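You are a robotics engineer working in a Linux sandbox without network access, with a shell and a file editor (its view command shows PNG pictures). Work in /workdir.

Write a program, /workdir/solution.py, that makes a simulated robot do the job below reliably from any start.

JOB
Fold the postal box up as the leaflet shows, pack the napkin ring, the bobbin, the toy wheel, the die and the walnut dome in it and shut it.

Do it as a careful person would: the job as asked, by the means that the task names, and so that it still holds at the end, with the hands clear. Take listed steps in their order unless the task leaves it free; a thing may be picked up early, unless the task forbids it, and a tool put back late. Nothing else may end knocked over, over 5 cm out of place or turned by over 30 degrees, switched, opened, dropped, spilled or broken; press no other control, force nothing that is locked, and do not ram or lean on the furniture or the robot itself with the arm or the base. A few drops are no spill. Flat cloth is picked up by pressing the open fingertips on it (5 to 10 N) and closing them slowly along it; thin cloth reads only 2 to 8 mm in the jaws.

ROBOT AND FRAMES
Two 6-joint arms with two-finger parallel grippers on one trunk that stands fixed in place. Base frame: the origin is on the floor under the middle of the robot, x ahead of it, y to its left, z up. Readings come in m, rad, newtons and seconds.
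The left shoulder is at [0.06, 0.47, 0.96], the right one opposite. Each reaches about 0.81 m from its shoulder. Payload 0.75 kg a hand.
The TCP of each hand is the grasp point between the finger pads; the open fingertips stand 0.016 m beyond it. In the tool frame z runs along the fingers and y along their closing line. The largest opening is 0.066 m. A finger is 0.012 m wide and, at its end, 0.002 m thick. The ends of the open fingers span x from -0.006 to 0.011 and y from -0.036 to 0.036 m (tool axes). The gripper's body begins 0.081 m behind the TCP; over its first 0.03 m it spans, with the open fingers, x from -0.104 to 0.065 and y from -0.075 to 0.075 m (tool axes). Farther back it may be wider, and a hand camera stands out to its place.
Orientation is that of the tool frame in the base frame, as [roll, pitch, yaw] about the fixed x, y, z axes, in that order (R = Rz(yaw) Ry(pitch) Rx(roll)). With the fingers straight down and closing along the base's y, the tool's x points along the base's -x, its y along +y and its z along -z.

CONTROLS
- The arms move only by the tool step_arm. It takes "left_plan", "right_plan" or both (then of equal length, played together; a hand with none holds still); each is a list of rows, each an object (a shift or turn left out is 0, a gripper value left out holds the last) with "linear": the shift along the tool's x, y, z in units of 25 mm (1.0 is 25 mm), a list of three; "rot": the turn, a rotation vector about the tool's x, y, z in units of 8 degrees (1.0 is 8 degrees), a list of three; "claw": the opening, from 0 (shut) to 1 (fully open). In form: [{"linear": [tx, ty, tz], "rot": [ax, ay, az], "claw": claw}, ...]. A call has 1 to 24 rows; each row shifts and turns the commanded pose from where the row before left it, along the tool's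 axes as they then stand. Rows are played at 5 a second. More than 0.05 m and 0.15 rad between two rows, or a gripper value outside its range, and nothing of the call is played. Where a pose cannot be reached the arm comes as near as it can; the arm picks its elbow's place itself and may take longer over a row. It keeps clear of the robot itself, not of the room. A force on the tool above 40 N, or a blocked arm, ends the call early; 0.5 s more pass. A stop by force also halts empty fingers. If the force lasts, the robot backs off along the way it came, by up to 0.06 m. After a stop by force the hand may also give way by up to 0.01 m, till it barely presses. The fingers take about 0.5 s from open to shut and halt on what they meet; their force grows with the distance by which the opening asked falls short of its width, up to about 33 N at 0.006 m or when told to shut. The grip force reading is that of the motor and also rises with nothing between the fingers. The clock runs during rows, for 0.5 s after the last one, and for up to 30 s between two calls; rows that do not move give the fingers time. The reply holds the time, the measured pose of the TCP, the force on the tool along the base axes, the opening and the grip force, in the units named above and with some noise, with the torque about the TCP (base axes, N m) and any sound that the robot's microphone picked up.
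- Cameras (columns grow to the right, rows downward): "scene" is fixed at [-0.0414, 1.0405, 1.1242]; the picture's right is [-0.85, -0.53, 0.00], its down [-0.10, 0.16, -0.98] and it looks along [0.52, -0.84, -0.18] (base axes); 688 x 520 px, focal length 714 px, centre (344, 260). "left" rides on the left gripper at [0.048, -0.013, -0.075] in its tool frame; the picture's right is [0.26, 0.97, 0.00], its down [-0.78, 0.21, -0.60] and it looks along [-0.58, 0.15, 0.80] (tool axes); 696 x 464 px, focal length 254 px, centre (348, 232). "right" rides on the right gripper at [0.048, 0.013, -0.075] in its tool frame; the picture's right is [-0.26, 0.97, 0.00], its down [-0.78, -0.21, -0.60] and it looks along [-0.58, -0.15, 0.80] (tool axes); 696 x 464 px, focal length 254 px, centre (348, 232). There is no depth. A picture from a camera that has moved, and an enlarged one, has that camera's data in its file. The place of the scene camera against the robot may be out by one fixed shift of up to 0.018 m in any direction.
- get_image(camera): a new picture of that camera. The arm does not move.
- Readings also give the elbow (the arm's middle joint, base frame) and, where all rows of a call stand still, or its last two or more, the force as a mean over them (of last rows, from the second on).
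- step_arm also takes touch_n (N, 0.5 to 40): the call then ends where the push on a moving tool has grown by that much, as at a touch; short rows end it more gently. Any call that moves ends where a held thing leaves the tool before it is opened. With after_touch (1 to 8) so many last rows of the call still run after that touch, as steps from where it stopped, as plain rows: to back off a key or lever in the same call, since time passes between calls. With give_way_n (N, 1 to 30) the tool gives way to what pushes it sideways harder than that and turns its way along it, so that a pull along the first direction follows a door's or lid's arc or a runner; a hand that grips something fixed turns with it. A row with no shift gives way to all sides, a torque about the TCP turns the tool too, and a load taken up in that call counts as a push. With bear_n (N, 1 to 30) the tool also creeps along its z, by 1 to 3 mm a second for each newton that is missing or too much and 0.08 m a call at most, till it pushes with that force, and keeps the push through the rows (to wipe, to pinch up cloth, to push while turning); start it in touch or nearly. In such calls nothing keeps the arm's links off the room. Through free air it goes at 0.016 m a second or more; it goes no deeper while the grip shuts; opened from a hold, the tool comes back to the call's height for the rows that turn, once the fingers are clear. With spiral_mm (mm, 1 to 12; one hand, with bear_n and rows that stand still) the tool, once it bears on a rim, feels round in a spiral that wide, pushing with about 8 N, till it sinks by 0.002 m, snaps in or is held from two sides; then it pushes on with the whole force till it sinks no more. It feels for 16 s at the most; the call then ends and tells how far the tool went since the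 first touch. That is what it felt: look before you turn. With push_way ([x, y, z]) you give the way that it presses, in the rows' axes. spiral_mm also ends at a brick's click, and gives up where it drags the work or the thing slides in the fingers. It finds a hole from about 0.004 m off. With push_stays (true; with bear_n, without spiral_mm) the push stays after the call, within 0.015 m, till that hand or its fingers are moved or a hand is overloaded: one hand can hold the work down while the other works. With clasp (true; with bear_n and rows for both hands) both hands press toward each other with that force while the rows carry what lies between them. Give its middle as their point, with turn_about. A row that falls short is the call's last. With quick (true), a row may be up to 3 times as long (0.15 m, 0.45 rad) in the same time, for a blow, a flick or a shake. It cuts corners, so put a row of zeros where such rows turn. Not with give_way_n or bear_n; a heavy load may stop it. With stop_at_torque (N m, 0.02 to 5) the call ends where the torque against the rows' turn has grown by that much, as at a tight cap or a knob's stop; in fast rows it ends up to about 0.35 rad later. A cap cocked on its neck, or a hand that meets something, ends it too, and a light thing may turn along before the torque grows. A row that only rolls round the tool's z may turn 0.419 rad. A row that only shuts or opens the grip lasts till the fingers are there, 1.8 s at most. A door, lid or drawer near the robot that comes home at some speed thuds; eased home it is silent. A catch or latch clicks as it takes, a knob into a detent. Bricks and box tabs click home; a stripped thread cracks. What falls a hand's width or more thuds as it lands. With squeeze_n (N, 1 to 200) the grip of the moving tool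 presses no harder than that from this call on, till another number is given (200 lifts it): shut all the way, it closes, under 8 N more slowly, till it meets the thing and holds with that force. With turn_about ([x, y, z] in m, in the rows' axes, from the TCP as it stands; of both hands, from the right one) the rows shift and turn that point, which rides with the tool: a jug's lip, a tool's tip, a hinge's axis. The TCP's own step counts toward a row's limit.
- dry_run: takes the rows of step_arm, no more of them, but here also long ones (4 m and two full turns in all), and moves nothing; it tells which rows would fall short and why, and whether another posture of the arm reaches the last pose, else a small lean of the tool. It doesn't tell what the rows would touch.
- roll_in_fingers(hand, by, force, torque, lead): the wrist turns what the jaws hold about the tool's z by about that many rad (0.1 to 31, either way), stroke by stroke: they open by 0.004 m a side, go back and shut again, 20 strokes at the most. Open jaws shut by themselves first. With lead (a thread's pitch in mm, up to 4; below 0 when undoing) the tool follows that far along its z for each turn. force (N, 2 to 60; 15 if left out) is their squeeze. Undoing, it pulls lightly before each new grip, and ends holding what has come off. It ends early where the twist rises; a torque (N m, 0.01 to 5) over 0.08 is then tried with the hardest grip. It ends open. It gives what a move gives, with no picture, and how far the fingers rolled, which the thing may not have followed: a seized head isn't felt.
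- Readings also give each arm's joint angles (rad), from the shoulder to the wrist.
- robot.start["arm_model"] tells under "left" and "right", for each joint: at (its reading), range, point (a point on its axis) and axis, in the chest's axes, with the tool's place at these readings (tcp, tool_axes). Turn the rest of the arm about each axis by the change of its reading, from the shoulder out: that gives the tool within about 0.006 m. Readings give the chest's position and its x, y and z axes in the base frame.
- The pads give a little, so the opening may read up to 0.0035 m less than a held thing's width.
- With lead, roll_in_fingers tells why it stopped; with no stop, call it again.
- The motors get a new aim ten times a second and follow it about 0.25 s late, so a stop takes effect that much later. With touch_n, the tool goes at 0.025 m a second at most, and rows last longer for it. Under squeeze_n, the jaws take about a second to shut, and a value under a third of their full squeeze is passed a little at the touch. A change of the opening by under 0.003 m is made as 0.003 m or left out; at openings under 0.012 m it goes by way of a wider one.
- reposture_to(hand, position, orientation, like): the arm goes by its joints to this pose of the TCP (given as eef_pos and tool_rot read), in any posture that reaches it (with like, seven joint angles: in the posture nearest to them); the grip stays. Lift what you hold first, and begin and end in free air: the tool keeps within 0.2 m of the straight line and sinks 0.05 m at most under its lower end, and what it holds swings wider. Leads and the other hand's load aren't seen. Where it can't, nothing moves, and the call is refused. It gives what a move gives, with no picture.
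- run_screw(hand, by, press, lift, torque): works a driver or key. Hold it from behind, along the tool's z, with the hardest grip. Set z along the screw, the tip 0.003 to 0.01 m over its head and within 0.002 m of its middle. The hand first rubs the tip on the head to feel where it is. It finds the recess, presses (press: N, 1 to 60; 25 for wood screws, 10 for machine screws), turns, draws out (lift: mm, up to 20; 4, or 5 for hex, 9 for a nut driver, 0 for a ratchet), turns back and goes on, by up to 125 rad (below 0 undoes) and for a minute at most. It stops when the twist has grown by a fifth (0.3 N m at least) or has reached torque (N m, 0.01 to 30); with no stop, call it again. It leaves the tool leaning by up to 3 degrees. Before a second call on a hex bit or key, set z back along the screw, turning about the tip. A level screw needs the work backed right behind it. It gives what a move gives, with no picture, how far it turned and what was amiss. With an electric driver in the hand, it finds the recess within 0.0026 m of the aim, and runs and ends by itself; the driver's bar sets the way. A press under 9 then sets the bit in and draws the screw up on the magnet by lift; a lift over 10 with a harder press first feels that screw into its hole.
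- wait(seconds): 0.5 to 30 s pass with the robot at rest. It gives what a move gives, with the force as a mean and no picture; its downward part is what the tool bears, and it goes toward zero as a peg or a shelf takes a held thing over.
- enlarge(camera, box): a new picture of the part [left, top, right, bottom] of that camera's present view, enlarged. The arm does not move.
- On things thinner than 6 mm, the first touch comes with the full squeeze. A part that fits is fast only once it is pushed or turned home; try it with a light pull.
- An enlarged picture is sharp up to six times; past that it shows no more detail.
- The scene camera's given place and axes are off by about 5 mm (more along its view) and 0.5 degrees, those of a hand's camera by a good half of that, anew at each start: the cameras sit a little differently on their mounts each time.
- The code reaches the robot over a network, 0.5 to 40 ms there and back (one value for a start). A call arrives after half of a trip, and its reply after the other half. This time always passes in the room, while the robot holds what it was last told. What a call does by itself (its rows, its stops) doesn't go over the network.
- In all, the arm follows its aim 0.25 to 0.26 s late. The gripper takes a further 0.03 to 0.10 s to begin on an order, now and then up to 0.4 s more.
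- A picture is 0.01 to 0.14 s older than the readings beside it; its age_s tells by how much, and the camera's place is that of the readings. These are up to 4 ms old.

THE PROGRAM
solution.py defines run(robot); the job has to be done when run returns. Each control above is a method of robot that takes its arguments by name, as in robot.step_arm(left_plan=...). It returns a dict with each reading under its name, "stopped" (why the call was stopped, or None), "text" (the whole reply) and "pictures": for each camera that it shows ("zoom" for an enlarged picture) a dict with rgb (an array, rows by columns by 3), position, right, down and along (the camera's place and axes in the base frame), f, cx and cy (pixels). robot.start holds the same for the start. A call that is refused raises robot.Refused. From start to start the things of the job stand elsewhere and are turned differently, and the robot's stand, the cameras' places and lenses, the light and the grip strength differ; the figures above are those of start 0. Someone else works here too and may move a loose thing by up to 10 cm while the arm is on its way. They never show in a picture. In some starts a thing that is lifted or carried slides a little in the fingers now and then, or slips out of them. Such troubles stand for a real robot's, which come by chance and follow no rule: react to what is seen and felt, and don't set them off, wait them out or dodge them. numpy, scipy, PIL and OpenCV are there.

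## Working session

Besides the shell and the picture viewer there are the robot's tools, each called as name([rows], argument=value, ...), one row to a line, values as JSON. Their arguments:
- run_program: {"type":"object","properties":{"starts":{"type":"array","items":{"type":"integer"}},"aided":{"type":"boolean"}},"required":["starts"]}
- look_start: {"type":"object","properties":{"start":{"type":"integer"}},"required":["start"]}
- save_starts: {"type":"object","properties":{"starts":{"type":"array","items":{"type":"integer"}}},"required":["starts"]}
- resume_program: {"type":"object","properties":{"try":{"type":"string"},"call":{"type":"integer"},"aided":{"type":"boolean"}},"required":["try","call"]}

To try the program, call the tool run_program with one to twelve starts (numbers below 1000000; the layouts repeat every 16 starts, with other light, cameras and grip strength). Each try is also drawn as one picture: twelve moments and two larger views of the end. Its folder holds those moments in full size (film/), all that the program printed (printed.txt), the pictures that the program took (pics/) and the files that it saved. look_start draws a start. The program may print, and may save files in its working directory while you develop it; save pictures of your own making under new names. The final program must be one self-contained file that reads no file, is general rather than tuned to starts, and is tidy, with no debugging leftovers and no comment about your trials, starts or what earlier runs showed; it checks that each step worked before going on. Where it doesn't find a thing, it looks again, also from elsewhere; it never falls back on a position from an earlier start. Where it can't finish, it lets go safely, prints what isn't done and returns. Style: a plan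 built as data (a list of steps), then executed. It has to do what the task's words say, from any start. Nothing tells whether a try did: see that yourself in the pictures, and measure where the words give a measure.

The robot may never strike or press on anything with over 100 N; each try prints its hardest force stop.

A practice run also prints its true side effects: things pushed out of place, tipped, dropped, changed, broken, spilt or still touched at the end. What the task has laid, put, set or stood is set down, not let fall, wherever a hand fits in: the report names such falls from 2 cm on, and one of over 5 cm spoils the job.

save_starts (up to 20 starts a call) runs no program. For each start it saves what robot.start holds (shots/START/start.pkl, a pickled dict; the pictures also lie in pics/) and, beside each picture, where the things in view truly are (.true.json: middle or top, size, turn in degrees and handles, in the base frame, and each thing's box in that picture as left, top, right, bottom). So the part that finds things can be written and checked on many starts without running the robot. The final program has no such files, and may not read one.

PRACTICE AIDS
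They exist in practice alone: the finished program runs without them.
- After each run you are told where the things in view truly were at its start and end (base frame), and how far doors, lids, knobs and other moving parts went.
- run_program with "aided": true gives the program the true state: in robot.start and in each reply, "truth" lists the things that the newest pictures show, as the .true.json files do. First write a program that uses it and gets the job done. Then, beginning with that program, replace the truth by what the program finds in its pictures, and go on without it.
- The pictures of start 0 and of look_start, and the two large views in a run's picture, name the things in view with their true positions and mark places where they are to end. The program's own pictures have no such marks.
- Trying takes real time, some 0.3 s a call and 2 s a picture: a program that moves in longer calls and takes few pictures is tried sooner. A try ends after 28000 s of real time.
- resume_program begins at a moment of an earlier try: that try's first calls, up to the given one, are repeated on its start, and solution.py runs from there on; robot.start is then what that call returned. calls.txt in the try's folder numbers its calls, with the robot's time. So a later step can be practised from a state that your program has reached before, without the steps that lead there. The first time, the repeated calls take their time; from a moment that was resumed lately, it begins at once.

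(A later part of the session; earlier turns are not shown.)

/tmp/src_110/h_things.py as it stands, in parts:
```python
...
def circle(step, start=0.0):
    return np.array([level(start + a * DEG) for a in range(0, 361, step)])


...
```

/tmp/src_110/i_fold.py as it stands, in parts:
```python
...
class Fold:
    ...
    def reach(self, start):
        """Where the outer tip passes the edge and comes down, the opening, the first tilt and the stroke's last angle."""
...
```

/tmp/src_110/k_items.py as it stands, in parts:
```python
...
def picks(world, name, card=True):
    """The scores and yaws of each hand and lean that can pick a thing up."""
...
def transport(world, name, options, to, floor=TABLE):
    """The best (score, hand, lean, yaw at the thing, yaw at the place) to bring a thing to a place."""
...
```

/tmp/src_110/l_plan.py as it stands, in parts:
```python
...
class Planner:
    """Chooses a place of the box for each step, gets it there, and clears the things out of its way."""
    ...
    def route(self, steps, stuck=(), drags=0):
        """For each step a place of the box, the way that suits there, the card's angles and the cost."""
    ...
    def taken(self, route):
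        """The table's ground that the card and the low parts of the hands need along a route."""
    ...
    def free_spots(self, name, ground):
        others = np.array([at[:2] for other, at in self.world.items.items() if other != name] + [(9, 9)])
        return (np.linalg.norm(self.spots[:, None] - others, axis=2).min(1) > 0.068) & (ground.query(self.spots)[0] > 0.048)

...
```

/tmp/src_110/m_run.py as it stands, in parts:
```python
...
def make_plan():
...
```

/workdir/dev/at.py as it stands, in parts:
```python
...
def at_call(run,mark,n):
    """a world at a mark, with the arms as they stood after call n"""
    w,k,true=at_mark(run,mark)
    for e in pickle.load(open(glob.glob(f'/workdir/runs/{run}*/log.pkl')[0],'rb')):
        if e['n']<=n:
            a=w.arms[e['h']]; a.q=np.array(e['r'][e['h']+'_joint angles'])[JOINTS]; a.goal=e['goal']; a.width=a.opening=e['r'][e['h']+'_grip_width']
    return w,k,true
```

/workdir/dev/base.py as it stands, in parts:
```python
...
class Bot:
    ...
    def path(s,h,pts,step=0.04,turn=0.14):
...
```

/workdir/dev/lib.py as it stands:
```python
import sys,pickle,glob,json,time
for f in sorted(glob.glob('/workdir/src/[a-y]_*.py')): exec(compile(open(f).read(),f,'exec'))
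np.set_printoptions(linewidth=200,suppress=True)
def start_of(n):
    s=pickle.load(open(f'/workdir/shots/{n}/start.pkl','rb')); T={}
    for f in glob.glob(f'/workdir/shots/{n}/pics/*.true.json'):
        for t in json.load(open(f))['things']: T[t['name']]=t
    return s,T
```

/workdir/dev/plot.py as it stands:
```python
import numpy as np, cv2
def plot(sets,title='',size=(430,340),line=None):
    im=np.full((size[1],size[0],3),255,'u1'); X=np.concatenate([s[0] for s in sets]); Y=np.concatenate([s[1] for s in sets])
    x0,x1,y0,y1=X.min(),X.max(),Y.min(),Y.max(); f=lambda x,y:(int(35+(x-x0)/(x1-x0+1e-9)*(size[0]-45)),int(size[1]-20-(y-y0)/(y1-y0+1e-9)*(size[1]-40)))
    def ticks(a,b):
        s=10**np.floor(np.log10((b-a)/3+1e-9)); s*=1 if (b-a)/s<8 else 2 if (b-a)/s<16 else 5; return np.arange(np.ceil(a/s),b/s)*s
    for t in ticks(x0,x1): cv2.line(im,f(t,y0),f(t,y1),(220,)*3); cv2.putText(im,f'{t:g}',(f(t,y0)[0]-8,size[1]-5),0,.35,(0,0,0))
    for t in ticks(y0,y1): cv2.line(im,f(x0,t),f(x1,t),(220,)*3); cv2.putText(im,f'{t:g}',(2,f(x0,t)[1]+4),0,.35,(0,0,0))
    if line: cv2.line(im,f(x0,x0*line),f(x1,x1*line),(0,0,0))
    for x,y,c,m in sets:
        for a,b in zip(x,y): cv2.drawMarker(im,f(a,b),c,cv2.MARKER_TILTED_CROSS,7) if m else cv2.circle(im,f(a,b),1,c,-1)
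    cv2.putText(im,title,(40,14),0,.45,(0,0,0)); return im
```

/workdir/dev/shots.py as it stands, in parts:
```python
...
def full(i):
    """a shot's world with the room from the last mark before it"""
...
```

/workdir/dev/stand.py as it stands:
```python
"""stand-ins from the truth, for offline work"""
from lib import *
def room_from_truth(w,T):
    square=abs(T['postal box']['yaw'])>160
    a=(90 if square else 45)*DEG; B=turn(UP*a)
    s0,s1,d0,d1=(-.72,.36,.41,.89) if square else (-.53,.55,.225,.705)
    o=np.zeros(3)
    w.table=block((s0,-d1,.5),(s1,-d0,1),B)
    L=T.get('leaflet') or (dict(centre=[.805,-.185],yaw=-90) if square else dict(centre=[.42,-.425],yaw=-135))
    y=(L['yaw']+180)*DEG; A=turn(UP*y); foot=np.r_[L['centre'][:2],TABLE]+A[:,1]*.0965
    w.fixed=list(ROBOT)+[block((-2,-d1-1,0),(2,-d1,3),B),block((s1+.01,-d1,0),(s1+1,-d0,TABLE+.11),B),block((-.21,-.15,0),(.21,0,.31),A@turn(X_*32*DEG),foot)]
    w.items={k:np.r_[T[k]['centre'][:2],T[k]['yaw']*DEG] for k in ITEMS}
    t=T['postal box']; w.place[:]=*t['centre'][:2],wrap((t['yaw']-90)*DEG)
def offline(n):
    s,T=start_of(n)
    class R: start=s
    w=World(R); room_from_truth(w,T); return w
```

```bash
cd /workdir; cat src/k_items.py src/h_things.py
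```

```text
# ---------------------------------------------------------------- carrying the things

GRIPS = {"napkin ring": (15, 7), "bobbin": (28, 10), "toy wheel": (12, 5), "die": (17, 7),
         "walnut dome": (10, 3)}                                # height of the hold and the tips' way past it, mm
LEANS = (0, 12, -12, 24, -24, 34, -34, 42, -42, 49, -49, 56, -56)
YAWS = np.arange(0, 360, 15) * DEG


def holding(name, at, lean, yaws, floor=TABLE):
    """Tool poses that hold a thing standing at a place, closing along each of the yaws."""
    R = box_frame(np.outer(yaws, UP))[1] @ axes(-UP, X_) @ turn(Y_ * lean * DEG)
    height, past = np.array(GRIPS[name]) * MM
    return np.asarray(at)[..., None, :2] @ np.eye(2, 3) + UP * (floor + height) + R @ (UP * past - TIP), R


def hovering(p, R):
    """Where the tool waits over a hold, with the thing in its camera's sight."""
    return p + UP * 0.04 - R[..., 2] * 0.025


def hold_scores(world, hand, name, at, lean, yaws, opening, floor=TABLE, card=True):
    """How well a hand can hold a thing at a place, at each yaw; 1 is ample."""
    p, R = holding(name, at, lean, yaws, floor)
    p, R = np.stack([p, hovering(p, R)], 1), np.stack([R, R], 1)
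    q = world.arms[hand].joints_for(p, R)
    score = np.minimum(joint_margin(q) / 0.12, 1.3)
    i = np.flatnonzero(score > 0)
    if len(i):
        solids = world.obstacles(hand, but=name, arms=False, thick=HALF * card)
        gaps = [distance(placed(BODY, p[i], R[i]), solids) / 0.02, distance(fingers_at(p[i], R[i], opening), solids) / 0.006,
                (distance(link_points(hand, q[i], p[i], R[i]), solids) - 0.035) / 0.02,
                (placed(CORNERS, p[i], R[i])[..., 2] - TABLE) / 0.02]
        score[i] = np.min([score[i], *(gap.min((1, 2)) for gap in gaps)], 0)
    return score * (1 - (lean / 72) ** 2)


def pick_yaws(world, name):
    """The ways in which the fingers may close on a thing, and how good each is. They set a die square by themselves."""
    if name != "die":
        return YAWS, 1
    askew = np.tile([0, 8, -8, 16, -16, 24, -24], 4)
    return world.items[name][2] + (np.repeat(range(0, 360, 90), 7) + askew) * DEG, 1 - (askew / 29) ** 2


def picks(world, name, card=True):
    """The scores and yaws of each hand and lean that can pick a thing up."""
    found, (yaws, merit) = {}, pick_yaws(world, name)
    for hand, lean in product(HANDS, LEANS):
        opening = min(OPEN, ITEMS[name][0] * MM + 0.022)
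        score = hold_scores(world, hand, name, world.items[name], lean, yaws, opening, card=card) * merit
        if score.max() > 0:
            found[hand, lean] = score, yaws
    return found


def transport(world, name, options, to, floor=TABLE):
    """The best (score, hand, lean, yaw at the thing, yaw at the place) to bring a thing to a place."""
    best = (0, None)
    for (hand, lean), (first, yaws) in options.items():
        if first.max() > best[0]:
            second = hold_scores(world, hand, name, to, lean, YAWS, ITEMS[name][0] * MM + 0.008, floor)
            arm = world.arms[hand]
            (pa, Ra), (pb, Rb) = holding(name, world.items[name], lean, yaws), holding(name, to, lean, YAWS)
            qa, qb = np.nan_to_num(arm.joints_for(pa, Ra)), np.nan_to_num(arm.joints_for(pb, Rb))
            far = 0.1 * np.abs(qa[:, None] - qb).max(2) + 0.02 * np.abs(qa - arm.goal).max(1)[:, None]
            score = np.minimum(first[:, None], second) / (1 + far)
            for i, j in zip(*np.unravel_index(np.argsort(-score, None)[:4], score.shape)):
                if score[i, j] > best[0] and world.passage(hand, name, (pa[i], Ra[i]), (pb[j], Rb[j]), 0.05 * (floor > TABLE)):
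                    best = score[i, j], hand, lean, yaws[i], YAWS[j]
    return best if best[1] else None


def set_down(world, arm, hold, sure=False):
    """Lower what a hand carries, open the fingers as far as there is room, and go up. Unless sure, feel for things under it."""
    name, (p, R) = arm.load[0], hold
    arm.move([raised(hold, 12 * MM)], free=True)
    arm.move([raised(hold, -MM)], step=3 * MM)
    arm.insist((*raised(hold, -MM), arm.opening), 0, np.zeros(3), within=4 * MM)
    if arm.pose()[0][2] > p[2] + 10 * MM and not sure:
        raise Failed(f"something is under the {name}")
    arm.load, solids = None, world.obstacles(arm.hand, name, arms=False, thick=HALF)
    roomy = [by for by in (0.02, 0.014) if distance(fingers_at(*arm.pose(), arm.width + by), solids).min() > 3 * MM]
    world.record(name, np.r_[(arm.tip() - R[:, 2] * GRIPS[name][1] * MM)[:2], np.arctan2(R[1, 1], R[0, 1])])
    arm.grip(min(OPEN, arm.width + max(roomy, default=0.009)), squeeze_n=200)
    arm.move([raised(hold, 0.035), (hovering(p, R), R)], step=10 * MM)
    note(world, arm, "left " + name, 2)


def put_back(world, arm):
    """Take what a hand carries back the way it came, or failing that, set it down where it is."""
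    (hold, *way), (p, R) = arm.load[2], arm.pose()
    k = np.argmin([np.linalg.norm((at - p)[:2]) + 0.03 * np.linalg.norm(turn_of(axes_at.T @ R)) for at, axes_at in way])
    try:
        arm.move([(np.r_[p[:2], way[k][0][2]], R)], step=8 * MM, rest=0)
        arm.move(way[k::-2] + way[:1], step=25 * MM, spin=8 * DEG, free=True)
    except Failed:
        hold = np.r_[arm.pose()[0][:2], hold[0][2]], arm.pose()[1]
    if arm.load:
        set_down(world, arm, hold, sure=True)


def carry(world, name, to, slot=None):
    """Bring a thing to a place on the table, or to a slot in the box. Gives the hand that did it."""
    width, floor = ITEMS[name][0] * MM, TABLE + 2 * HALF * (slot is not None)
    choice = transport(world, name, picks(world, name), to, floor)
    if choice is None:
        raise Failed(f"no hand can bring the {name} there")
    _, hand, lean, yaw, last_yaw = choice
    arm, was = world.arms[hand], world.items[name].copy()

    def hold_at(at, yaw, level_of=TABLE):
        return tuple(part[0] for part in holding(name, at, lean, [yaw], level_of))

    world.rest(arm.other.hand)
    p, R = hold_at(was, yaw)
    world.travel(hand, (hovering(p, R), R, OPEN))
    spot(world, hand, name)
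    at = world.items[name]
    if name == "die":
        askew, most = wrap(4 * (at[2] - yaw)) / 4, max(abs(wrap(4 * (was[2] - yaw))) / 4, 16 * DEG)
        yaw += askew - np.clip(askew, -most, most)
    hold = hold_at(at, yaw)
    way = world.passage(hand, name, hold, hold_at(to, last_yaw), 0.05 * (slot is not None), 6 * MM)
    if np.linalg.norm((at - was)[:2]) > 15 * MM or not way:
        raise Moved(f"the {name} has moved")
    arm.move([(*raised(hold, 0.03), min(OPEN, width + 0.022))], free=True)
    arm.move([hold], free=True)
    arm.grip(0, squeeze_n=18)
    note(world, arm, "took " + name, 2)
    if not width - 14 * MM < arm.width < width + 10 * MM:
        raise Failed(f"the {name} is not in the fingers")
    high = arm.pose()[0][2] - hold[0][2]
    way = [raised(pose, high) for pose in (hold, *way)]
    arm.load = name, arm.width, way
    try:
        arm.move(way[1:2], step=8 * MM, rest=0)
        arm.move(way[3::2], step=25 * MM, spin=8 * DEG, free=True)
        if slot is not None:
            heading, up = world.place[2], arm.tip()[2] - TABLE - GRIPS[name][0] * MM
            world.look(hand, held=[body + UP * up for body in item_bodies(name, arm.tip())])
            to, last_yaw = world.to_base((np.r_[slot, 0], np.eye(3)))[0], last_yaw + world.place[2] - heading
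        set_down(world, arm, hold_at(to, last_yaw, floor + high))
    except Failed:
        if name in world.items and not arm.load:                # it has slipped out here
            world.items[name] = np.r_[arm.tip()[:2], 0]
        raise
    return hand


class Pack:
    """Set a thing down in the box. The things stand like the five on a die, so the fingers fit between them."""

    tries, panels = 8, ()
    SLOTS = {"napkin ring": (-38, -34), "bobbin": (-3, 0), "toy wheel": (-38, 34), "die": (32, -34), "walnut dome": (32, 34)}

    def __init__(self, name):
        self.name, self.what, self.slot = name, f"pack the {name}", np.array(self.SLOTS[name]) * MM
        self.known, self.relays = {}, list(product(HANDS, HANDS))   # which hand may leave the thing for which

    def done(self, world):
        return self.name in world.packed

    def result(self, angles):
        return angles

    def ways(self, angles):
        before = list(self.SLOTS.items())[:list(ITEMS).index(self.name)]
        walls, ways = panel_solids(angles, 2.5 * MM), []
        others = walls + [item_solid(name, np.array(slot) * MM, HALF) for name, slot in before]
        for lean in LEANS:
            for pose in zip(*holding(self.name, self.slot, lean, YAWS[::2], HALF), [(ITEMS[self.name][0] + 8) * MM] * 12):
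                ways.append(Way([raised(pose, 0.06), pose], (lean / 70) ** 2, [(*self.slot, 0)], lean=lean))
        return [way for way in ways if way.room(walls) > 6 * MM and way.room((), others) > MM]

    def fetching(self, world, angles, places):
        """For each hand and lean, how well the thing can be picked up with the box at each place."""
        (t, B), walls, scores = box_frame(places), panel_solids(angles, HALF), {}
        near = np.flatnonzero(np.linalg.norm(places[:, :2] - world.items[self.name][:2], axis=1) < 0.34)
        for key, (score, yaws) in picks(world, self.name, card=False).items():
            best = np.argsort(-score)[:8]
            p, R = holding(self.name, world.items[self.name], key[1], yaws[best])
            pts = np.concatenate([placed(CORNERS, p, R), fingers_at(p, R, OPEN)[:, FINGER_CORNERS]], 1)
            gaps = distance((pts[:, None] - t[near, None]) @ B[near], walls).min(2)
            scores[key] = np.full(len(places), score.max())
            scores[key][near] = np.minimum(score[best, None], gaps / 0.02 - 0.3).max(0)
        return scores

    def scores(self, world, ways, angles, places):
        """How well the thing can be packed with the box at each place: in one go, or by taking it anew on the way."""
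        def put():
            return {(hand, lean): np.max([fitness(way, hand, places, world, world.fixed) for way in ways if way.lean == lean], 0)
                    for hand in HANDS for lean in {way.lean for way in ways}}

        puts = remembered(self.known, (places,), put)
        takes = remembered(self.known, (places, *world.items.values()), lambda: self.fetching(world, angles, places))
        none = [np.full(len(places), -1.0)]
        anew = [0.6 * np.minimum(np.max([takes[key] for key in takes if key[0] == first] + none, 0),
                                 np.max([puts[key] for key in puts if key[0] == second and abs(key[1]) < 30] + none, 0))
                for first, second in self.relays]
        return np.max([np.minimum(takes[key], puts[key]) for key in takes if key in puts] + anew + none, 0)

    def do(self, world, way, planner):
        others = [at[:2] for at in world.packed.values()] + [(1, 1)]
        slots = np.array([self.SLOTS[self.name], *self.SLOTS.values(), *product(range(-50, 41, 5), range(-45, 46, 5))]) * MM
        slot = slots[np.minimum(cKDTree(others).query(slots)[0], 0.044).argmax()]
        to = world.to_base((np.r_[slot, 0], np.eye(3)))[0]
        if (transport(world, self.name, picks(world, self.name), to, TABLE + 2 * HALF) or [0])[0] < ENOUGH / 2:
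            if not planner.bring_nearer(self.name, to):
                self.relays = [(hand, hand) for hand in HANDS] * (len(self.relays) > 2)
        hand = carry(world, self.name, to, slot)
        note_packed(world, hand, self.name)


# ---------------------------------------------------------------- finding the things

PROFILES = {"napkin ring": [((16, 0), (19, 0), (21, 9), (21, 19), (19, 28), (16, 28))],     # radius and height, mm
            "bobbin": [((17, 0), (17, 3)), ((11, 0), (11, 32)), ((17, 29), (17, 32))],
            "toy wheel": [((20.5, 0), (20.5, 16)), ((8, 0), (8, 20))],
            "die": [((21, 0), (21, 30))],
            "walnut dome": [((20, 0), (20, 12), (16, 21), (10, 28))]}
LOOKS = {"napkin ring": (-0.6, 0.24, -1.5), "bobbin": (-0.04, 0.57, -0.14), "toy wheel": (0.22, 0.2, -0.1),
         "die": (0.22, 0.16, 0), "walnut dome": (-0.24, 0.3, -0.1)}                         # as Search.looks gives them


def circle(step, start=0.0):
    return np.array([level(start + a * DEG) for a in range(0, 361, step)])


def item_bodies(name, at, floor=TABLE):
    """A thing's convex parts."""
    rim = circle(90, at[2] + np.pi / 4) if name == "die" else circle(20)
    arcs = [rim[k:k + 3] for k in range(0, 18, 2)] if name == "napkin ring" else [rim]
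    return [np.vstack([(arc * radius + UP * height) * MM for radius, height in part]) + np.r_[at[:2], floor]
            for part in PROFILES[name] for arc in arcs]


class Search:
    """A hand's picture, prepared for finding the named things on the table or on the card."""

    def __init__(self, world, hand, view, names, q=None):
        arm, self.world, self.view = world.arms[hand], world, view
        self.camera, corners = world.camera(hand, arm.pose(q)), np.array(list(product((-1, 1), repeat=3)))
        solids = world.fixed + world.other_arm(hand) * (q is None)
        known = [np.maximum(c + corners * half @ R.T, (-9, -9, TABLE)) for c, R, half, _ in solids]
        for name, at in {**world.items, **world.contents()}.items():
            known += item_bodies(name, at) * (name not in names)
        card = view.mask(*world.to_box(self.camera), world.angles, 1)
        known = grown(view.drawn(*self.camera, known), 4) | grown(card, 4) & grown(1 - card, 4)
        known |= grown(finger_mask(view, arm, arm.width if q is None else OPEN), 12)
        known[:8] = known[-8:] = known[:, :8] = known[:, -8:] = 1
        foreign, plain = ramp(view.warmth, -0.3, -0.05), (card > known) & (view.warmth > 0.3)
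        if plain.any():
            red = np.log(cv2.GaussianBlur(view.pic["rgb"].astype("f4"), (0, 0), 1.5) + 4) @ np.float32([1, -1.6, 0.6])
            red, pale = red - np.median(red[plain]), np.percentile(view.warmth[plain], 30) - view.warmth
            glow = ramp(view.light / np.median(view.light[plain]), 1.1, 1.3) * ramp(-pale, 0.08, 0.14)
            foreign = np.where(card, np.max([ramp(red, 0.04, 0.08), ramp(pale, 0.05, 0.11), glow], 0), foreign)
        self.evidence = (2 * foreign - 1) * (1 - known)

    def window(self, name, at):
        """The part of the picture round a thing, with the thing's silhouette and a band round it."""
        mask = self.view.drawn(*self.camera, item_bodies(name, at))
        x, y, width, height = cv2.boundingRect(mask)
        band = max(2, (width + height) // 18)
        part = np.s_[max(y - band, 0):y + height + band, max(x - band, 0):x + width + band]
        return part, mask[part] > 0, grown(mask[part], band) > mask[part]

    def score(self, name, at):
        part, mask, band = self.window(name, at)
        return (self.evidence[part][mask].sum() - self.evidence[part][band].sum()) / max(mask.sum() + band.sum(), 60)

    def fit(self, name, at, steps=(6, 3, 1.5, 0.7)):
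        """The place near another where a thing's silhouette fits best, and how well (up to 1)."""
        turns = np.arange(0, 90 if name == "die" else 1, 15) * DEG
        best = max((self.score(name, np.r_[at[:2], yaw]), *at[:2], yaw) for yaw in turns)
        moves = np.diag([MM, MM, 2.5 * DEG])[:2 + (name == "die")]
        for step in steps:
            for _ in range(4):
                best, last = max(best, *((self.score(name, to), *to) for to in best[1:] + step * np.r_[moves, -moves])), best
                if best == last:
                    break
        return best[0], np.array(best[1:])

    def looks(self, name, at):
        """A thing's brightness against the table's, its warmth, and the brightness of its top's middle against the rest."""
        part, mask, band = self.window(name, at)
        light, warmth, known = np.log(self.view.light[part] + 4), self.view.warmth[part], self.evidence[part] != 0
        top = self.view.drawn(*self.camera, [np.r_[at[:2], TABLE + ITEMS[name][1] * MM] + 8 * MM * circle(60)])[part] > 0
        own = np.percentile(light[mask & known], 75)
        return own - np.percentile(light[band], 80), np.median(warmth[mask & known]), np.median(light[top]) - own if top.any() else 0

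    def judge(self, names, near):
        """For each name: how badly it suits the blob at a place, how well its silhouette fits, and where."""
        fits = [(name, *self.fit(name, near, (6, 3, 1.5))) for name in names]
        unlike = [np.subtract(self.looks(name, at), LOOKS[name]) ** 2 @ (12, 70, 4) if score > 0.3 else 9 for name, score, at in fits]
        return [(25 * (1 - score) + min(cost, 9), score, at) for cost, (_, score, at) in zip(unlike, fits)]

    def sightings(self, names):
        """What is made of each blob."""
        plane = on_table(self.view, self.camera[0] - UP * 0.014, self.camera[1], self.evidence)[0]
        free = (distance(GRID, [self.world.table]) < -0.008) & (distance(GRID + UP * 0.014, self.world.fixed) > 0.008)
        for _ in range(len(ITEMS) + 3):
            score, at, _ = best_spot(plane, [(0, shape([circle(20) * 0.02]))], free)
            if score < 0.3:
                break
            free &= np.linalg.norm(GRID[..., :2] - at, axis=2) > 0.03
            yield self.judge(names, at)


def identify(world, names, sightings, least=0.55):
    """Give the things the sightings that suit them best. Gives the names that are left without a good one."""
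    blobs = []
    for best, sighting in sorted(((min(fits, key=lambda fit: fit[0]), fits) for fits in sightings), key=lambda both: both[0][0]):
        if all(np.linalg.norm((best[2] - at)[:2]) > 0.03 for at, _ in blobs):
            blobs.append((best[2], sighting))
    costs = np.array([[fit[0] for fit in sighting] for _, sighting in blobs]).reshape(-1, len(names))
    fits = {names[j]: blobs[i][1][j] for i, j in zip(*linear_sum_assignment(costs))}
    note_items(world, fits)
    world.items.update({name: at for name, (_, score, at) in fits.items() if score > least})
    return [name for name in names if name not in fits or fits[name][1] <= least]


def find_items(world, names, near=None):
    """Look for these things round where they were last seen, or else near a place, and then all over the table."""
    pts = GRID[::8, ::8].reshape(-1, 3)
    pts = pts[(distance(pts, [world.table]) < -0.01) & (distance(pts + UP * 0.02, world.fixed) > 0.01)]
    unseen, sightings, missing = np.ones(len(pts)), [], names
    for attempt, least in enumerate((0.72, 0.66, 0.6, 0.55, 0.5, 0.45, 0.45)):
        last = np.array([world.items.get(name, near)[:2] for name in missing])
        hands = sorted(HANDS, key=lambda hand: np.linalg.norm(shoulder(hand)[:2] - last.mean(0)) + 0.1 * (hand == "left"))
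        hand, apart = hands[attempt % 3 == 2], np.linalg.norm(pts[:, None, :2] - last, axis=2)
        world.rest(world.arms[hand].other.hand)
        worth = unseen * np.exp(-apart / (0.04 + 0.025 * attempt)).sum(1)
        view, shows = overlook(world, hand, pts, worth, 0.28 + 0.02 * attempt, TABLE + 0.13)
        unseen *= 1 - 0.85 * shows
        if view:
            world.match(hand, view, searches=())
            sightings += Search(world, hand, view, names).sightings(names)
        missing = identify(world, names, sightings, least)
        if not missing:
            break
    for name in names:
        if name in world.items:
            world.record(name, world.items[name])
        if name in missing and name not in world.packed:
            raise Failed(f"the {name} is not to be seen")


def spot(world, hand, name):
    """Measure a thing's place from close by. If it is gone, or is another thing, find all anew."""
    was, names = world.items[name], list(world.items)
    search = Search(world, hand, View(world.picture(hand)), [name])
    score, at = search.fit(name, was)
    costs = {other: fit[0] for other, fit in zip(names, search.judge(names, at))}
    note_spot(world, name, score, at, costs)
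    if score > 0.55 and costs[name] < min(costs.values()) + 3:
        world.items[name] = at
    else:
        find_items(world, names)
        raise Moved(f"the {name} was not where it had been seen")


def survey(world):
    """Find everything, and with that the errors of both arms."""
    views, names = first_looks(world), list(ITEMS)
    for hand in (views[-1][0], world.arms[views[-1][0]].other.hand, None):
        world.items = {}
        find_room(world, views)
        identify(world, names, [fits for by, q, view in views for fits in Search(world, by, view, names, q).sightings(names)])
        if hand:
            world.rest(world.arms[hand].other.hand)
            world.inspect(hand)
    find_items(world, names, world.to_base((X_ * 0.3, np.eye(3)))[0])
```

```bash
cd /workdir; sed -n '17,40p;150,200p' runs/110_start23/out.txt | cut -c1-220; sed -n 215,341p src/l_plan.py
```

```text
MARK 25 57s 39s  [0] fold the right side to 24 degrees
  route from [0.086 0.312] 49 -> [0.195 0.316] 53 right cost 0.00 score 1.30 {'most': 44} (1, 0)
  27 spot bobbin 0.95 moved [0.  1.5] err [0.2 0.5] {'toy': 12.6, 'bob': 1.7, 'die': 15.1, 'wal': 10.8, 'nap': 24.5}
 30 took bobbin: r tips [291. 5.6 21.6] [293.3 38.1 21.6] lag [-2.8 0.7 -3.2] F [-2. -0. 2.] w 32.6/0.0 sq 16
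 36 left bobbin: r tips [ 241.3 -218.5 77.8] [ 270.9 -175.1 77.8] lag [0.3 1.4 4.2] F [ 7. -1. -2.] w 52.5/52.5 sq 0
  route from [0.086 0.312] 49 -> [0.195 0.316] 53 right cost 0.00 score 1.30 {'most': 44} (1, 0)
   T 39 {bobbin: (0.602, -0.096, 0.756, 0)}
  39 spot toy wheel 0.94 moved [1.5 3. ] err [1.2 2.5] {'toy': 1.9, 'bob': 16.2, 'die': 5.5, 'wal': 5.2, 'nap': 17.3}
 42 took toy wheel: r tips [219.9 -66.2 6.1] [ 227.6 -105.4 6.4] lag [-3.3 -0.3 -0.3] F [-3. 0. 1.] w 39.9/0.0 sq 16
 48 left toy wheel: r tips [ 238. -247.8 63. ] [ 218.2 -304.2 63.1] lag [1. 0.6 6. ] F [ 9. -4. -3.] w 59.8/59.9 sq 0
  route from [0.086 0.312] 49 -> [0.195 0.316] 53 right cost 0.00 score 1.30 {'most': 44} (1, 0)
   T 50 {toy wheel: (0.643, -0.169, 0.75, 0)}
  50 spot napkin ring 0.85 moved [1.5 1.5] err [0.7 1.5] {'toy': 17.8, 'bob': 17.9, 'die': 17.2, 'wal': 18.6, 'nap': 5.0}
 53 took napkin ring: r tips [219. 27.1 4.6] [226.6 -12. 4.6] lag [ 1.7 -1.6 2.1] F [-4. -1. 1.] w 39.9/0.0 sq 16
 59 left napkin ring: r tips [229.3 30.3 64.4] [240.4 -28.4 64.6] lag [1.7 0.8 4.6] F [ 8. 1. -1.] w 59.8/59.9 sq 0
  route from [0.086 0.312] 49 -> [0.195 0.316] 53 right cost 0.00 score 1.30 {'most': 44} (1, 0)
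  route from [0.086 0.312] 49 -> [0.195 0.316] 53 right cost 0.00 score 1.30 {'most': 44} (1, 0)
   T 62 {napkin ring: (0.436, 0.018, 0.754, 0)}
  62 look r n 54 good 1.00 dx [-0.6 -1.1 -0.2] err [-0.9  1.9] 0.0 
 68 drag: r tips [ 42.3 -42. 0.8] [-12.3 -44.5 1.9] lag [5.5 0.5 0.1] F [-11. 2. 19.] w 54.7/56.0 sq 0
 69 drag: r tips [105.4 -48.7 0.9] [ 49.6 -52.8 1.1] lag [-0.9 0.4 0.5] F [-9. 1. 12.] w 55.9/56.0 sq 0
   T 72 {box: (0.353, -0.1, 53.0, 0), napkin ring: (0.47, 0.059, 0.754, 0)}
  doubt 0.9  72 look r n 139 good 1.00 dx [15.6 -0.4 -1.5] err [0.  1.1] -0.3 
  route from [0.183 0.318] 53 -> here right cost 0.00 score 1.30 {'most': 44} (1, 0)
MARK 260 516s 515s  [8] turn the right back ear in
  route from [0.176 0.31 ] 52 -> [0.295 0.292] 53 left cost 0.00 score 1.01 {'grip': [1, 0]} 
  265 spot die 0.93 moved [-0.8  0. ] err [ 1.1 -4.1] {'toy': 7.4, 'bob': 14.4, 'die': 2.7, 'wal': 6.2, 'nap': 14.9}
 268 took die: l tips [ 256. -104.6 11.9] [ 229.4 -117.6 11.9] lag [ 1.5 2.5 -1.6] F [1. 6. 2.] w 29.6/0.0 sq 16
 274 left die: l tips [333.7 -97.3 64.3] [ 288.1 -116.8 64.3] lag [ 0.5 -2. 6. ] F [ 0. -8. -2.] w 49.6/49.6 sq 0
  route from [0.176 0.31 ] 52 -> [0.295 0.292] 53 left cost 0.00 score 1.01 {'grip': [1, 0]} 
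  route from [0.176 0.31 ] 52 -> [0.295 0.292] 53 left cost 0.00 score 1.01 {'grip': [1, 0]} 
   T 279 {die: (0.632, 0.076, 0.755, 0)}
  279 look r n 103 good 1.00 dx [0.2 1.6 0.2] err [-1.9  2.7] -0.4 
 285 drag: r tips [11.9 28.6 1.2] [ 12.1 -27.3 1.1] lag [-1.9 0.8 0.3] F [-8. -1. 9.] w 55.9/56.0 sq 0
 286 drag: r tips [44.3 31. 1.3] [ 45.8 -24.9 1.2] lag [ 2.5 -0.4 0.3] F [-13. -2. 19.] w 55.9/56.0 sq 0
 287 drag: r tips [84.7 32.8 1. ] [ 86.2 -23.1 1.1] lag [-0.1 -1. 0.4] F [-11. -1. 12.] w 55.9/56.0 sq 0
   T 290 {left side: 85, right side: 86, right front ear: 91, box: (0.416, -0.006, 52.0, 0), napkin ring: (0.539, 0.149, 0.754, 0)}
  doubt 0.9  290 look r n 134 good 1.00 dx [2.4 0.1 0.2] err [-0.9  2.1] 0.1 
  route from [0.294 0.293] 52 -> here left cost 0.00 score 1.09 {'grip': [1, 0]} 
  296 look r n 63 good 1.00 dx [ 0.5 -0.8  0.1] err [-1.4  2.1] 0.1 
 301 pin: r tips [-258.7 -27.7 0.7] [-261.9 -29.6 0.8] lag [ 0.2 -1.3 0.8] F [-4. 1. 29.] w 3.7/4.0 sq 0
  302 look l n 161 good 1.00 dx [ 2.5  0.6 -0.1] err [-2.1  1.5] 0.1 {'right side': (87, 86), 'right back ear': (-12, -12)}
 305 grip: l tips [-117.1 89.7 20.7] [-116.7 91.6 20.6] lag [ 0.7 -0.8 2.9] F [1. 2. 3.] w 1.9/0.0 sq 33
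 312 ear 95: l tips [-92.5 59.1 23. ] [-92.4 94.9 20. ] lag [ 1.2 -0.7 -0. ] F [-4. -6. -1.] w 35.9/35.1 sq 0
 313 ear 140: l tips [-69.5 62.7 20.5] [-69.4 89.5 18.3] lag [ 2.2 -0.3 2.2] F [-3. -4. -2.] w 26.9/26.3 sq 0
 314 ear 171: l tips [-59.1 78.2 19.6] [-59.1 85.9 19. ] lag [ 2.8 -1.2 1.8] F [-4. -6. -1.] w 7.8/8.1 sq 1
   T 319 {right back ear: 88, lid: 1, right side: 87, back wall: -1}
  doubt 10.9  319 look l n 238 good 1.00 dx [ 1.  -0.5 -0.3] err [-2.   0.5] 0.3 {'right side': (88, 87), 'right back ear': (88, 88)}
MARK 319 633s 606s  [9] turn the left back ear in
  route from [0.292 0.292] 52 -> here right cost 0.06 score 1.25 {'grip': [1, 11]} 
  route from [0.292 0.292] 52 -> here right cost 0.06 score 1.25 {'grip': [1, 11]} 
  324 look l n 70 good 1.00 dx [-1.  -0.   0.5] err [-2.   1.3] 0.3 
 330 pin: l tips [168.6 49.2 1. ] [163.7 49.2 1. ] lag [-1.2 0.7 0.5] F [ 1. 2. 20.] w 4.9/4.0 sq 0
  331 look r n 141 good 0.99 dx [-0.4  0.5 -0.1] err [-1.8  1.3] 0.4 {'left side': (85, 85), 'left back ear': (-15, -15)}
 334 grip: r tips [-118. -91.2 21.7] [-117.5 -93. 21.6] lag [ 1.9 -0.2 1.5] F [ 1. -1. 2.] w 1.9/0.0 sq 33
 341 ear 95: r tips [-98.8 -59.1 23.1] [-98.6 -94.6 20. ] lag [0.6 0.7 0. ] F [-7. 0. 1.] w 35.7/35.4 sq 0
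 342 ear 140: r tips [-73.5 -59.8 23.4] [-73.3 -87.6 20.9] lag [ 1.5 -1. -0.4] F [-6. 2. 1.] w 27.9/28.2 sq 0
 343 ear 171: r tips [-60.3 -76.1 21.2] [-60.3 -84.1 20.6] lag [ 1.1 -1. 0.2] F [-10. 1. 1.] w 8.0/7.6 sq 0
   T 348 {back wall: 0, left back ear: 89}
  doubt 5.5  348 look r n 231 good 0.98 dx [-1.5 -2.8  0.4] err [-2.2  3.1] -0.1 {'left side': (87, None), 'left back ear': (90, 89)}
MARK 348 686s 644s  [10] fold the inner wall to 16 degrees
  route from [0.293 0.289] 52 -> here left cost 0.34 score 0.96 {'most': 39} (1, -10)
  route from [0.293 0.289] 52 -> here left cost 0.34 score 0.96 {'most': 39} (1, -10)
   T 352 {left side: 86}
  352 look l n 40 good 1.00 dx [ 0.7 -0.2  0.1] err [-2.6  2.9] -0.1 {'wall top': (0, 0), 'inner wall': (0, 0)}
 356 touch: l tips [179.9 -11.9 26.4] [114.5 -11.8 29.2] lag [ 0.4 11. -27. ] F [-0. 10. 35.] w 65.5/66.0 sq 0
 358 down: l tips [179.1 -16.2 26.4] [116.9 -15.7 28.9] lag [ -2.3 3.9 -26.8] F [ 1. 6. 34.] w 62.2/62.4 sq 0
   STOP 359 stopped in row 2 (left hand): the force on the tool passed its limit at 40 N (the readings are from after the stop); the
Trying to fold the inner wall to 16 degrees: a move of the left arm was stopped in row 2 (left hand): the force on the tool passed its limit at 40 N (the readings are from after the stop); the commanded pose is now the m
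   T 364 {box: (0.413, -0.006, 52.0, 0), napkin ring: (0.564, 0.125, 0.761, 90)}
  doubt 11.3  364 look l n 266 good 0.99 dx [ 2.6  0.8 -0. ] err [-3.2  1.4] -0.4 {'wall top': (1, 0), 'inner wall': (3, 0)}
  369 look r n 222 good 1.00 dx [-0.4  1.4 -0.1] err [-2.6  1. ] -0.3 
  items bob 2.6 0.93 [-0.9  1.5] toy 2.7 0.91 [ 1.1 -0. ] wal 7.4 0.73 [ 0.1 -0.5]
  371 look r n 164 good 0.99 dx [0.  0.4 0. ] err [-2.4  0.9] -0.3 
  items wal 2.3 0.93 [ 0.9 -0.4] bob 2.6 0.93 [-1.1  1.6] toy 2.7 0.91 [0.9 0.1] die 5.3 0.79 [-0.1  2.1]
            choice = merit[k] > 0 and best[0] < 0.5 and transport(world, name, options, self.spots[k])
            if choice:
                world.items[name] = np.r_[self.spots[k], choice[4]]
                best = max(best, (min(choice[0], onward()), k), key=lambda option: option[0])
                world.items[name] = was
        return best[1] is not None and carry(world, name, self.spots[best[1]])

    def park(self, name, route, packing):
        """Stand a thing off a route's ground, best where it is handy for packing, or else where the other hand can take it."""
        def easily():
            now = max((score.max() - abs(lean) / 150 for (_, lean), (score, _) in picks(self.world, name).items()), default=0)
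            return max(now / 5, min(now, self.scores(packing[0], packing[1][3], packing[1][0][None])[1][0]))

        ground = self.taken(route)
        keys, free = list(product(HANDS, LEANS)), self.free_spots(name, ground)
        handy = np.max([self.reach(*key) - abs(key[1]) / 100 for key in keys], 0)
        hard = np.vstack([self.nooks, self.spots[np.max([self.reach(*key) for key in keys], 0) < 0.2]])
        handy *= free / (1 + (cdist(self.spots, hard) < 0.09).sum(1) / 15)      # open ground is better
        if self.stand(name, handy, easily):
            return True
        if name in self.passed_on:
            return False
        self.passed_on.add(name)
        tried = picks(self.world, name)
        onward = np.max([np.minimum(self.reach(*key), np.minimum(self.reach(*key), handy).max())
                         for key in keys if key not in tried] + [0 * handy], 0)
        return self.stand(name, onward * self.free_spots(name, self.taken([])), easily)

    def bring_nearer(self, name, to):
        """Stand a thing where a hand can take it on to a place in the box."""
        def onward():
            return (transport(world, name, picks(world, name), to, floor) or [0])[0]

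        world, floor = self.world, TABLE + 2 * HALF
        merit = np.max([np.minimum(self.reach(hand, lean), hold_scores(
            world, hand, name, to, lean, YAWS, ITEMS[name][0] * MM + 0.008, floor).max()) for hand, lean in product(HANDS, LEANS)], 0)
        return self.stand(name, merit * self.free_spots(name, self.taken([])), onward)

    def drag(self, to):
        """Press both fingertips on the card and slide it to a place, or as far that way as a hand can, if any can."""
        world, ways = self.world, []
        start, walls = world.place.copy(), panel_solids(world.angles, 5 * MM)
        held = [item_solid(name, at, HALF) for name, at in world.packed.items()]
        spots = [(u, v) for u in (0, 35, -35) for v in (0, 35, -35)]
        if bend(world.angles, "back wall") < 3:
            spots += [(-180, 0), (-240, 0)]
        for (u, v), yaw, lean, opening in product(spots, range(0, 360, 45), (0, 15, -15, 30, -30, 42, -42), (56, 8)):
            if opening > 8 or held:
                R = axes(-UP, level(yaw * DEG)) @ turn(Y_ * lean * DEG)
                at = np.array([u, v, 1.5 + 4.8 * abs(sin(lean))]) * MM
                pose = at - R @ TIP, R, opening * MM
                tips = [at * [1, 1, 0] + s * R[:, 1] * opening * MM / 2 for s in (1, -1)]
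                way = Way([raised(pose, 0.06), pose], (lean / 60) ** 2 + np.hypot(u + 40, v) / 900 + (opening < 56) / 4, tips)
                if way.room(walls, walls + held) > 0:
                    ways.append(way)
        across = world.table[1][:2, 1]
        sideways = np.r_[across * ((to - start)[:2] @ across), 0]
        for corner in (to, start + sideways, to - sideways):
            path = np.linspace(start, corner, 7)
            lies = lying([world.angles], path, world)
            if lies.min() > min(lies[0], lies[-1], 0.6) - 0.2 and np.linalg.norm((corner - start)[:2]) > 0.01:
                break
        else:
            path = np.linspace(start, to, 7)
        solids = world.fixed + [item_solid(*item) for item in world.items.items()]
        scores = np.array([[np.minimum.accumulate(fitness(way, hand, path, world, solids)) for hand in HANDS] for way in ways])
        if not ways or scores[..., 1].max() <= ENOUGH:
            return False
        merit = np.where(scores > ENOUGH, scores + np.arange(7), -1)[..., 1:]
        k, h, far = np.unravel_index(merit.argmax(), merit.shape)
        self.slide(ways[k], world.arms[HANDS[h]], path[far + 1])
        return True

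    def slide(self, way, arm, end):
        world, start = self.world, self.world.place.copy()
        world.rest(HANDS[arm.hand == "left"])
        world.travel(arm.hand, world.to_base(way.pose(0)))
        world.look(arm.hand)
        if np.linalg.norm((world.place - start)[:2]) > 0.025:
            return
        start = world.place.copy()
        pose = world.to_base(way.pose(1))
        arm.move([raised(pose, 10 * MM)], step=12 * MM, free=True)
        arm.move([pose], step=4 * MM, rest=0)
        arm.bear(pose, 12)
        first, length = arm.tip(), np.linalg.norm((end - start)[:2])
        pull = np.r_[unit((end - start)[:2]), 0] * 4
        for part in np.array_split(np.linspace(start, end, int(length / 0.01) + 5)[1:], int(length / 0.06) + 1):
            arm.press([(t + B @ way.p[1], B @ way.R[1]) for t, B in zip(*box_frame(part))], 12, step=14 * MM, shove=pull)
            note(world, arm, "drag")
        share = (arm.tip() - first)[:2] @ (end - start)[:2] / length ** 2
        p, R = arm.pose()
        arm.move([(p + UP * 0.015, R), (p + UP * 0.08, R, OPEN)], step=15 * MM)
        world.place[:] = start + (end - start) * np.clip(share, 0, 1.1)
        world.disturbed(4 * MM + 0.05 * length, 3 * DEG)
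        world.inspect(arm.hand)

    def prepare(self, steps):
        """Make the first of these steps possible, and give the way to do it."""
        world, stuck, drags = self.world, set(), 0
        for _ in range(16):
            route = self.route(steps, stuck, drags)
            if not drags and (route[0][0] != world.place).any():            # go by the card's angles as they have turned out
                self.tables = {key: table for key, table in self.tables.items()
                               if key[0] is not steps[0] or table[1] is self.ways(steps[0], world.angles)}
                route = self.route(steps, stuck)
            place, ways, choice, _, cost = route[0]
            report(world, route)
            if cost > 10:
                raise Failed("there is no place for the box where the hands can do this")
            now, moving = self.taken(route[:1]), (place != world.place).any()
            in_way = [name for name, at in world.items.items() if now.query(at[:2])[0] < 0.03 + 0.008 * moving
                      and name not in stuck and (moving or not isinstance(steps[0], Pack))]
            if in_way:
                in_way.sort(key=lambda name: -max((score.max() for score, _ in picks(world, name).values()), default=0))
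                packing = {step.name: (step, stage) for step, stage in zip(steps, route) if isinstance(step, Pack)}
                stuck = set() if any(self.park(name, route, packing[name]) for name in in_way) else stuck | set(in_way)
            elif not moving:
                return chosen(world, ways, choice)
            elif self.drag(place):
                drags += 1
            else:
                ways, score, choice = self.scores(steps[0], world.angles, world.place[None], 0.5)
                if score[0] <= 0:
                    raise Failed("no hand can slide the box")
                return chosen(world, ways, choice[0])
        raise Failed("the box could not be brought into place")
```

```bash
cd /workdir; cat dev/at.py; cat dev/dry.py | head -70
```

```text
"""a world as it was at a mark"""
from shots import *
import lib
def at_mark(run,n):
    w=World(_R); d,arms,last,true,k=pickle.load(open(glob.glob(f'/workdir/runs/{run}*/mark{n}.pkl')[0],'rb'))
    w.x[:]=d.pop('x'); w.__dict__.update(d)
    for h,a in w.arms.items():
        a.__dict__.update(arms[h]); a.view=View(_S['pictures'][h]); a.view.hidden=grown(finger_mask(a.view,a,OPEN),12)
    return w,k,true
from shots import _R,_S
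def at_call(run,mark,n):
    """a world at a mark, with the arms as they stood after call n"""
    w,k,true=at_mark(run,mark)
    for e in pickle.load(open(glob.glob(f'/workdir/runs/{run}*/log.pkl')[0],'rb')):
        if e['n']<=n:
            a=w.arms[e['h']]; a.q=np.array(e['r'][e['h']+'_joint angles'])[JOINTS]; a.goal=e['goal']; a.width=a.opening=e['r'][e['h']+'_grip_width']
    return w,k,true
"""the planner on a layout without the robot: python dev/dry.py start..."""
import sys; sys.path.insert(0,'/workdir/dev')
from stand import *
import lib, traceback
from plot import *
V=int(os.environ.get('V',0)) if (os:=__import__('os')) else 0
EV=[]; SNAP=[]
def sd(w,p): return (np.array(p[:2])@w.table[1][:2,:2]*[1,-1]).round(2)
def snap(w,tag): SNAP.append((tag,w.place.copy(),dict(w.angles),{k:v.copy() for k,v in {**w.items,**w.contents()}.items()}))
def carry(w,name,to,slot=None):
    floor=TABLE+2*HALF*(slot is not None); c=transport(w,name,picks(w,name),to,floor)
    if c is None: raise Failed('no hand can bring '+name)
    at=w.items[name]; w.items[name]=np.r_[to[:2],c[4]]
    w.record(name,w.items[name])
    EV.append(('P' if slot is not None else 'p')+name[0]+f'{c[1][0].upper()}{abs(c[2])}:{c[0]:.1f}'); V and print('   carry',name,sd(w,at),'->',sd(w,to),c[1],c[2],round(c[0],2)); snap(w,'carry '+name); return c[1]
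def slide(self,way,arm,end):
    w=self.world; EV.append(f'D{np.linalg.norm((end-w.place)[:2])*100:.0f}'); V and print('   drag',sd(w,w.place),'->',sd(w,end),round(end[2]/DEG),arm.hand)
    w.place[:]=end+RNG.normal(size=3)*[.005,.005,.025]; snap(w,'drag')
lib.carry=carry; Planner.slide=slide; lib.report=lambda w,r:None; lib.note_packed=lambda *a:None
def run(n):
    global RNG; RNG=np.random.default_rng(n); EV.clear(); SNAP.clear(); t0=time.time()
    w=offline(n); P=Planner(w); plan=make_plan(); snap(w,'start'); low=[]
    try:
        for k,s in enumerate(plan):
            way=P.prepare(plan[k:]); sc=P.scores(s,w.angles,w.place[None],.5)[1][0]; low.append((round(sc,2),k))
            V and print(k,s.what,way.hand,sd(w,w.place),round(w.place[2]/DEG),round(sc,2))
            EV.append(str(k)) if EV[-1:] and not EV[-1].isdigit() else 0
            for t in range(4*isinstance(s,Pack)):
                try: s.do(w,way,P); break
                except Failed as e:
                    if t==3: raise
                    EV.append('X'); P.distrust(s,way); way=P.prepare(plan[k:])
            w.angles=s.result(w.angles); w.place[:]+=RNG.normal(size=3)*[.002,.002,.01]
    except Failed as e: EV.append('FAILED '+s.what+': '+str(e)); snap(w,'failed')
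    print(n,f'{time.time()-t0:.0f}s',' '.join(EV),'low',[(float(a),b) for a,b in sorted(low)[:3]],flush=True)
    import resource; print('  rss',resource.getrusage(0).ru_maxrss//1024)
    return w
def draw(w,name):
    tiles=[]; B=w.table[1][:2,:2]
    def px(p): s,d=(np.atleast_2d(p)[:,:2]@B*[1,-1]).T; c=w.table[0][:2]@B*[1,-1]; return np.c_[190-(s-c[0])*300,100-(d-c[1])*300].round().astype('i4')
    for tag,pl,ang,items in SNAP[:20]:
        im=np.full((230,380,3),255,'u1')
        for c,R,h,_ in [w.table]+w.fixed:
            cv2.polylines(im,[cv2.convexHull(px(c+np.array(list(product((1,-1),repeat=3)))*h@R.T))],True,(150,150,150))
        t,Bb=box_frame(pl)
        for k,(R,at) in panel_frames(ang).items(): cv2.polylines(im,[px((PANELS[k]['poly']@R[:,:2].T+at)@Bb.T+t)],True,(40,100,160))
        for k,at in items.items(): cv2.circle(im,tuple(map(int,px(at)[0])),6,(0,0,200)); cv2.putText(im,k[0],tuple(map(int,px(at)[0]+(-4,4))),0,.35,(0,0,0))
        cv2.putText(im,tag,(3,12),0,.4,(0,0,0)); tiles.append(im)
    tiles+=[tiles[0]*0]*(-len(tiles)%4); cv2.imwrite(name,np.vstack([np.hstack(tiles[i:i+4]) for i in range(0,len(tiles),4)]))
if __name__=='__main__':
    for n in map(int,sys.argv[1:]): draw(run(n),f'/tmp/dry{n}.png')
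```

```bash
cd /workdir; cat > /tmp/pk.py <<'E'
import sys; sys.path.insert(0,'/workdir/dev')
from at import *
import lib,time
w,k,true=at_call('110_start23',25,48)
w.items['bobbin'][:2]=(.602,-.096); w.items['toy wheel'][:2]=(.643,-.169)
print({k:v.round(3) for k,v in w.items.items()})
P=Planner(w); plan=make_plan(); lib.report=lambda *a:None
t=time.time(); route=P.route(plan); print(time.time()-t)
print([ (i,r[0].round(2).tolist(),round(float(r[4]),1)) for i,r in enumerate(route) if i==0 or (r[0]!=route[i-1][0]).any()])
name='napkin ring'; ground=P.taken(route); free=P.free_spots(name,ground); keys=list(product(HANDS,LEANS))
handy=np.max([P.reach(*key)-abs(key[1])/100 for key in keys],0)
opts=picks(w,name); print({k:round(v[0].max(),2) for k,v in opts.items()})
can=np.max([np.minimum(s.max(),P.reach(*key)) for key,(s,_) in opts.items()],0)
im=np.full((700,900,3),255,'u1'); px=lambda p:np.c_[(.35-np.atleast_2d(p)[:,1])*1000,(.8-np.atleast_2d(p)[:,0])*1000].round().astype('i4')
for c,R,h,_ in [w.table]+w.fixed: cv2.polylines(im,[cv2.convexHull(px(c+np.array(list(product((1,-1),repeat=3)))*h@R.T))],True,(150,150,150))
for p in px(ground.data[::3]): cv2.circle(im,tuple(map(int,p)),1,(120,180,230))
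for p,f,h,c in zip(px(P.spots),free,handy,can): cv2.circle(im,tuple(map(int,p)),4 if f else 2,(0,160,0) if h>0 and c>0 else (255,0,0) if h>0 else (0,0,0),-1)
for n,at in w.items.items(): cv2.circle(im,tuple(map(int,px(at)[0])),20,(0,0,200)); cv2.putText(im,n[0],tuple(map(int,px(at)[0])),0,.6,(0,0,0))
cv2.imwrite('/tmp/v.png',im)
for k in np.flatnonzero(free&(handy>0)&(can>0)): print(P.spots[k].round(3),round(handy[k],2),round(can[k],2),transport(w,name,opts,P.spots[k]))
E
python /tmp/pk.py
```

```text
{'toy wheel': array([ 0.643, -0.169,  0.   ]), 'bobbin': array([ 0.602, -0.096,  0.   ]), 'die': array([0.576, 0.027, 0.   ]), 'walnut dome': array([ 0.567, -0.172,  0.   ]), 'napkin ring': array([0.42 , 0.008, 0.   ])}
36.84260439872742
[(0, [0.36, -0.09, 0.93], 0.0), (8, [0.42, -0.0, 0.93], 0.0), (11, [0.37, -0.08, 0.93], 0.0), (15, [0.47, 0.02, 0.93], 0.0), (23, [0.41, 0.01, 0.93], 0.2)]
{('left', 0): np.float64(0.83), ('left', 12): np.float64(1.26), ('left', -12): np.float64(1.26), ('left', 24): np.float64(1.16), ('left', -24): np.float64(1.16), ('left', 34): np.float64(1.01), ('left', -34): np.float64(1.01), ('left', 42): np.float64(0.31), ('left', -42): np.float64(0.86), ('left', -49): np.float64(0.57), ('left', -56): np.float64(0.17), ('right', 12): np.float64(1.26), ('right', -12): np.float64(1.26), ('right', 24): np.float64(1.16), ('right', -24): np.float64(1.16), ('right', 34): np.float64(1.01), ('right', -34): np.float64(1.01), ('right', 42): np.float64(0.31), ('right', -42): np.float64(0.86), ('right', -49): np.float64(0.57), ('right', -56): np.float64(0.17)}
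[0.634 0.075] 0.13 0.57 (np.float64(0.250519167966675), 'left', 42, np.float64(4.1887902047863905), np.float64(4.1887902047863905))
```

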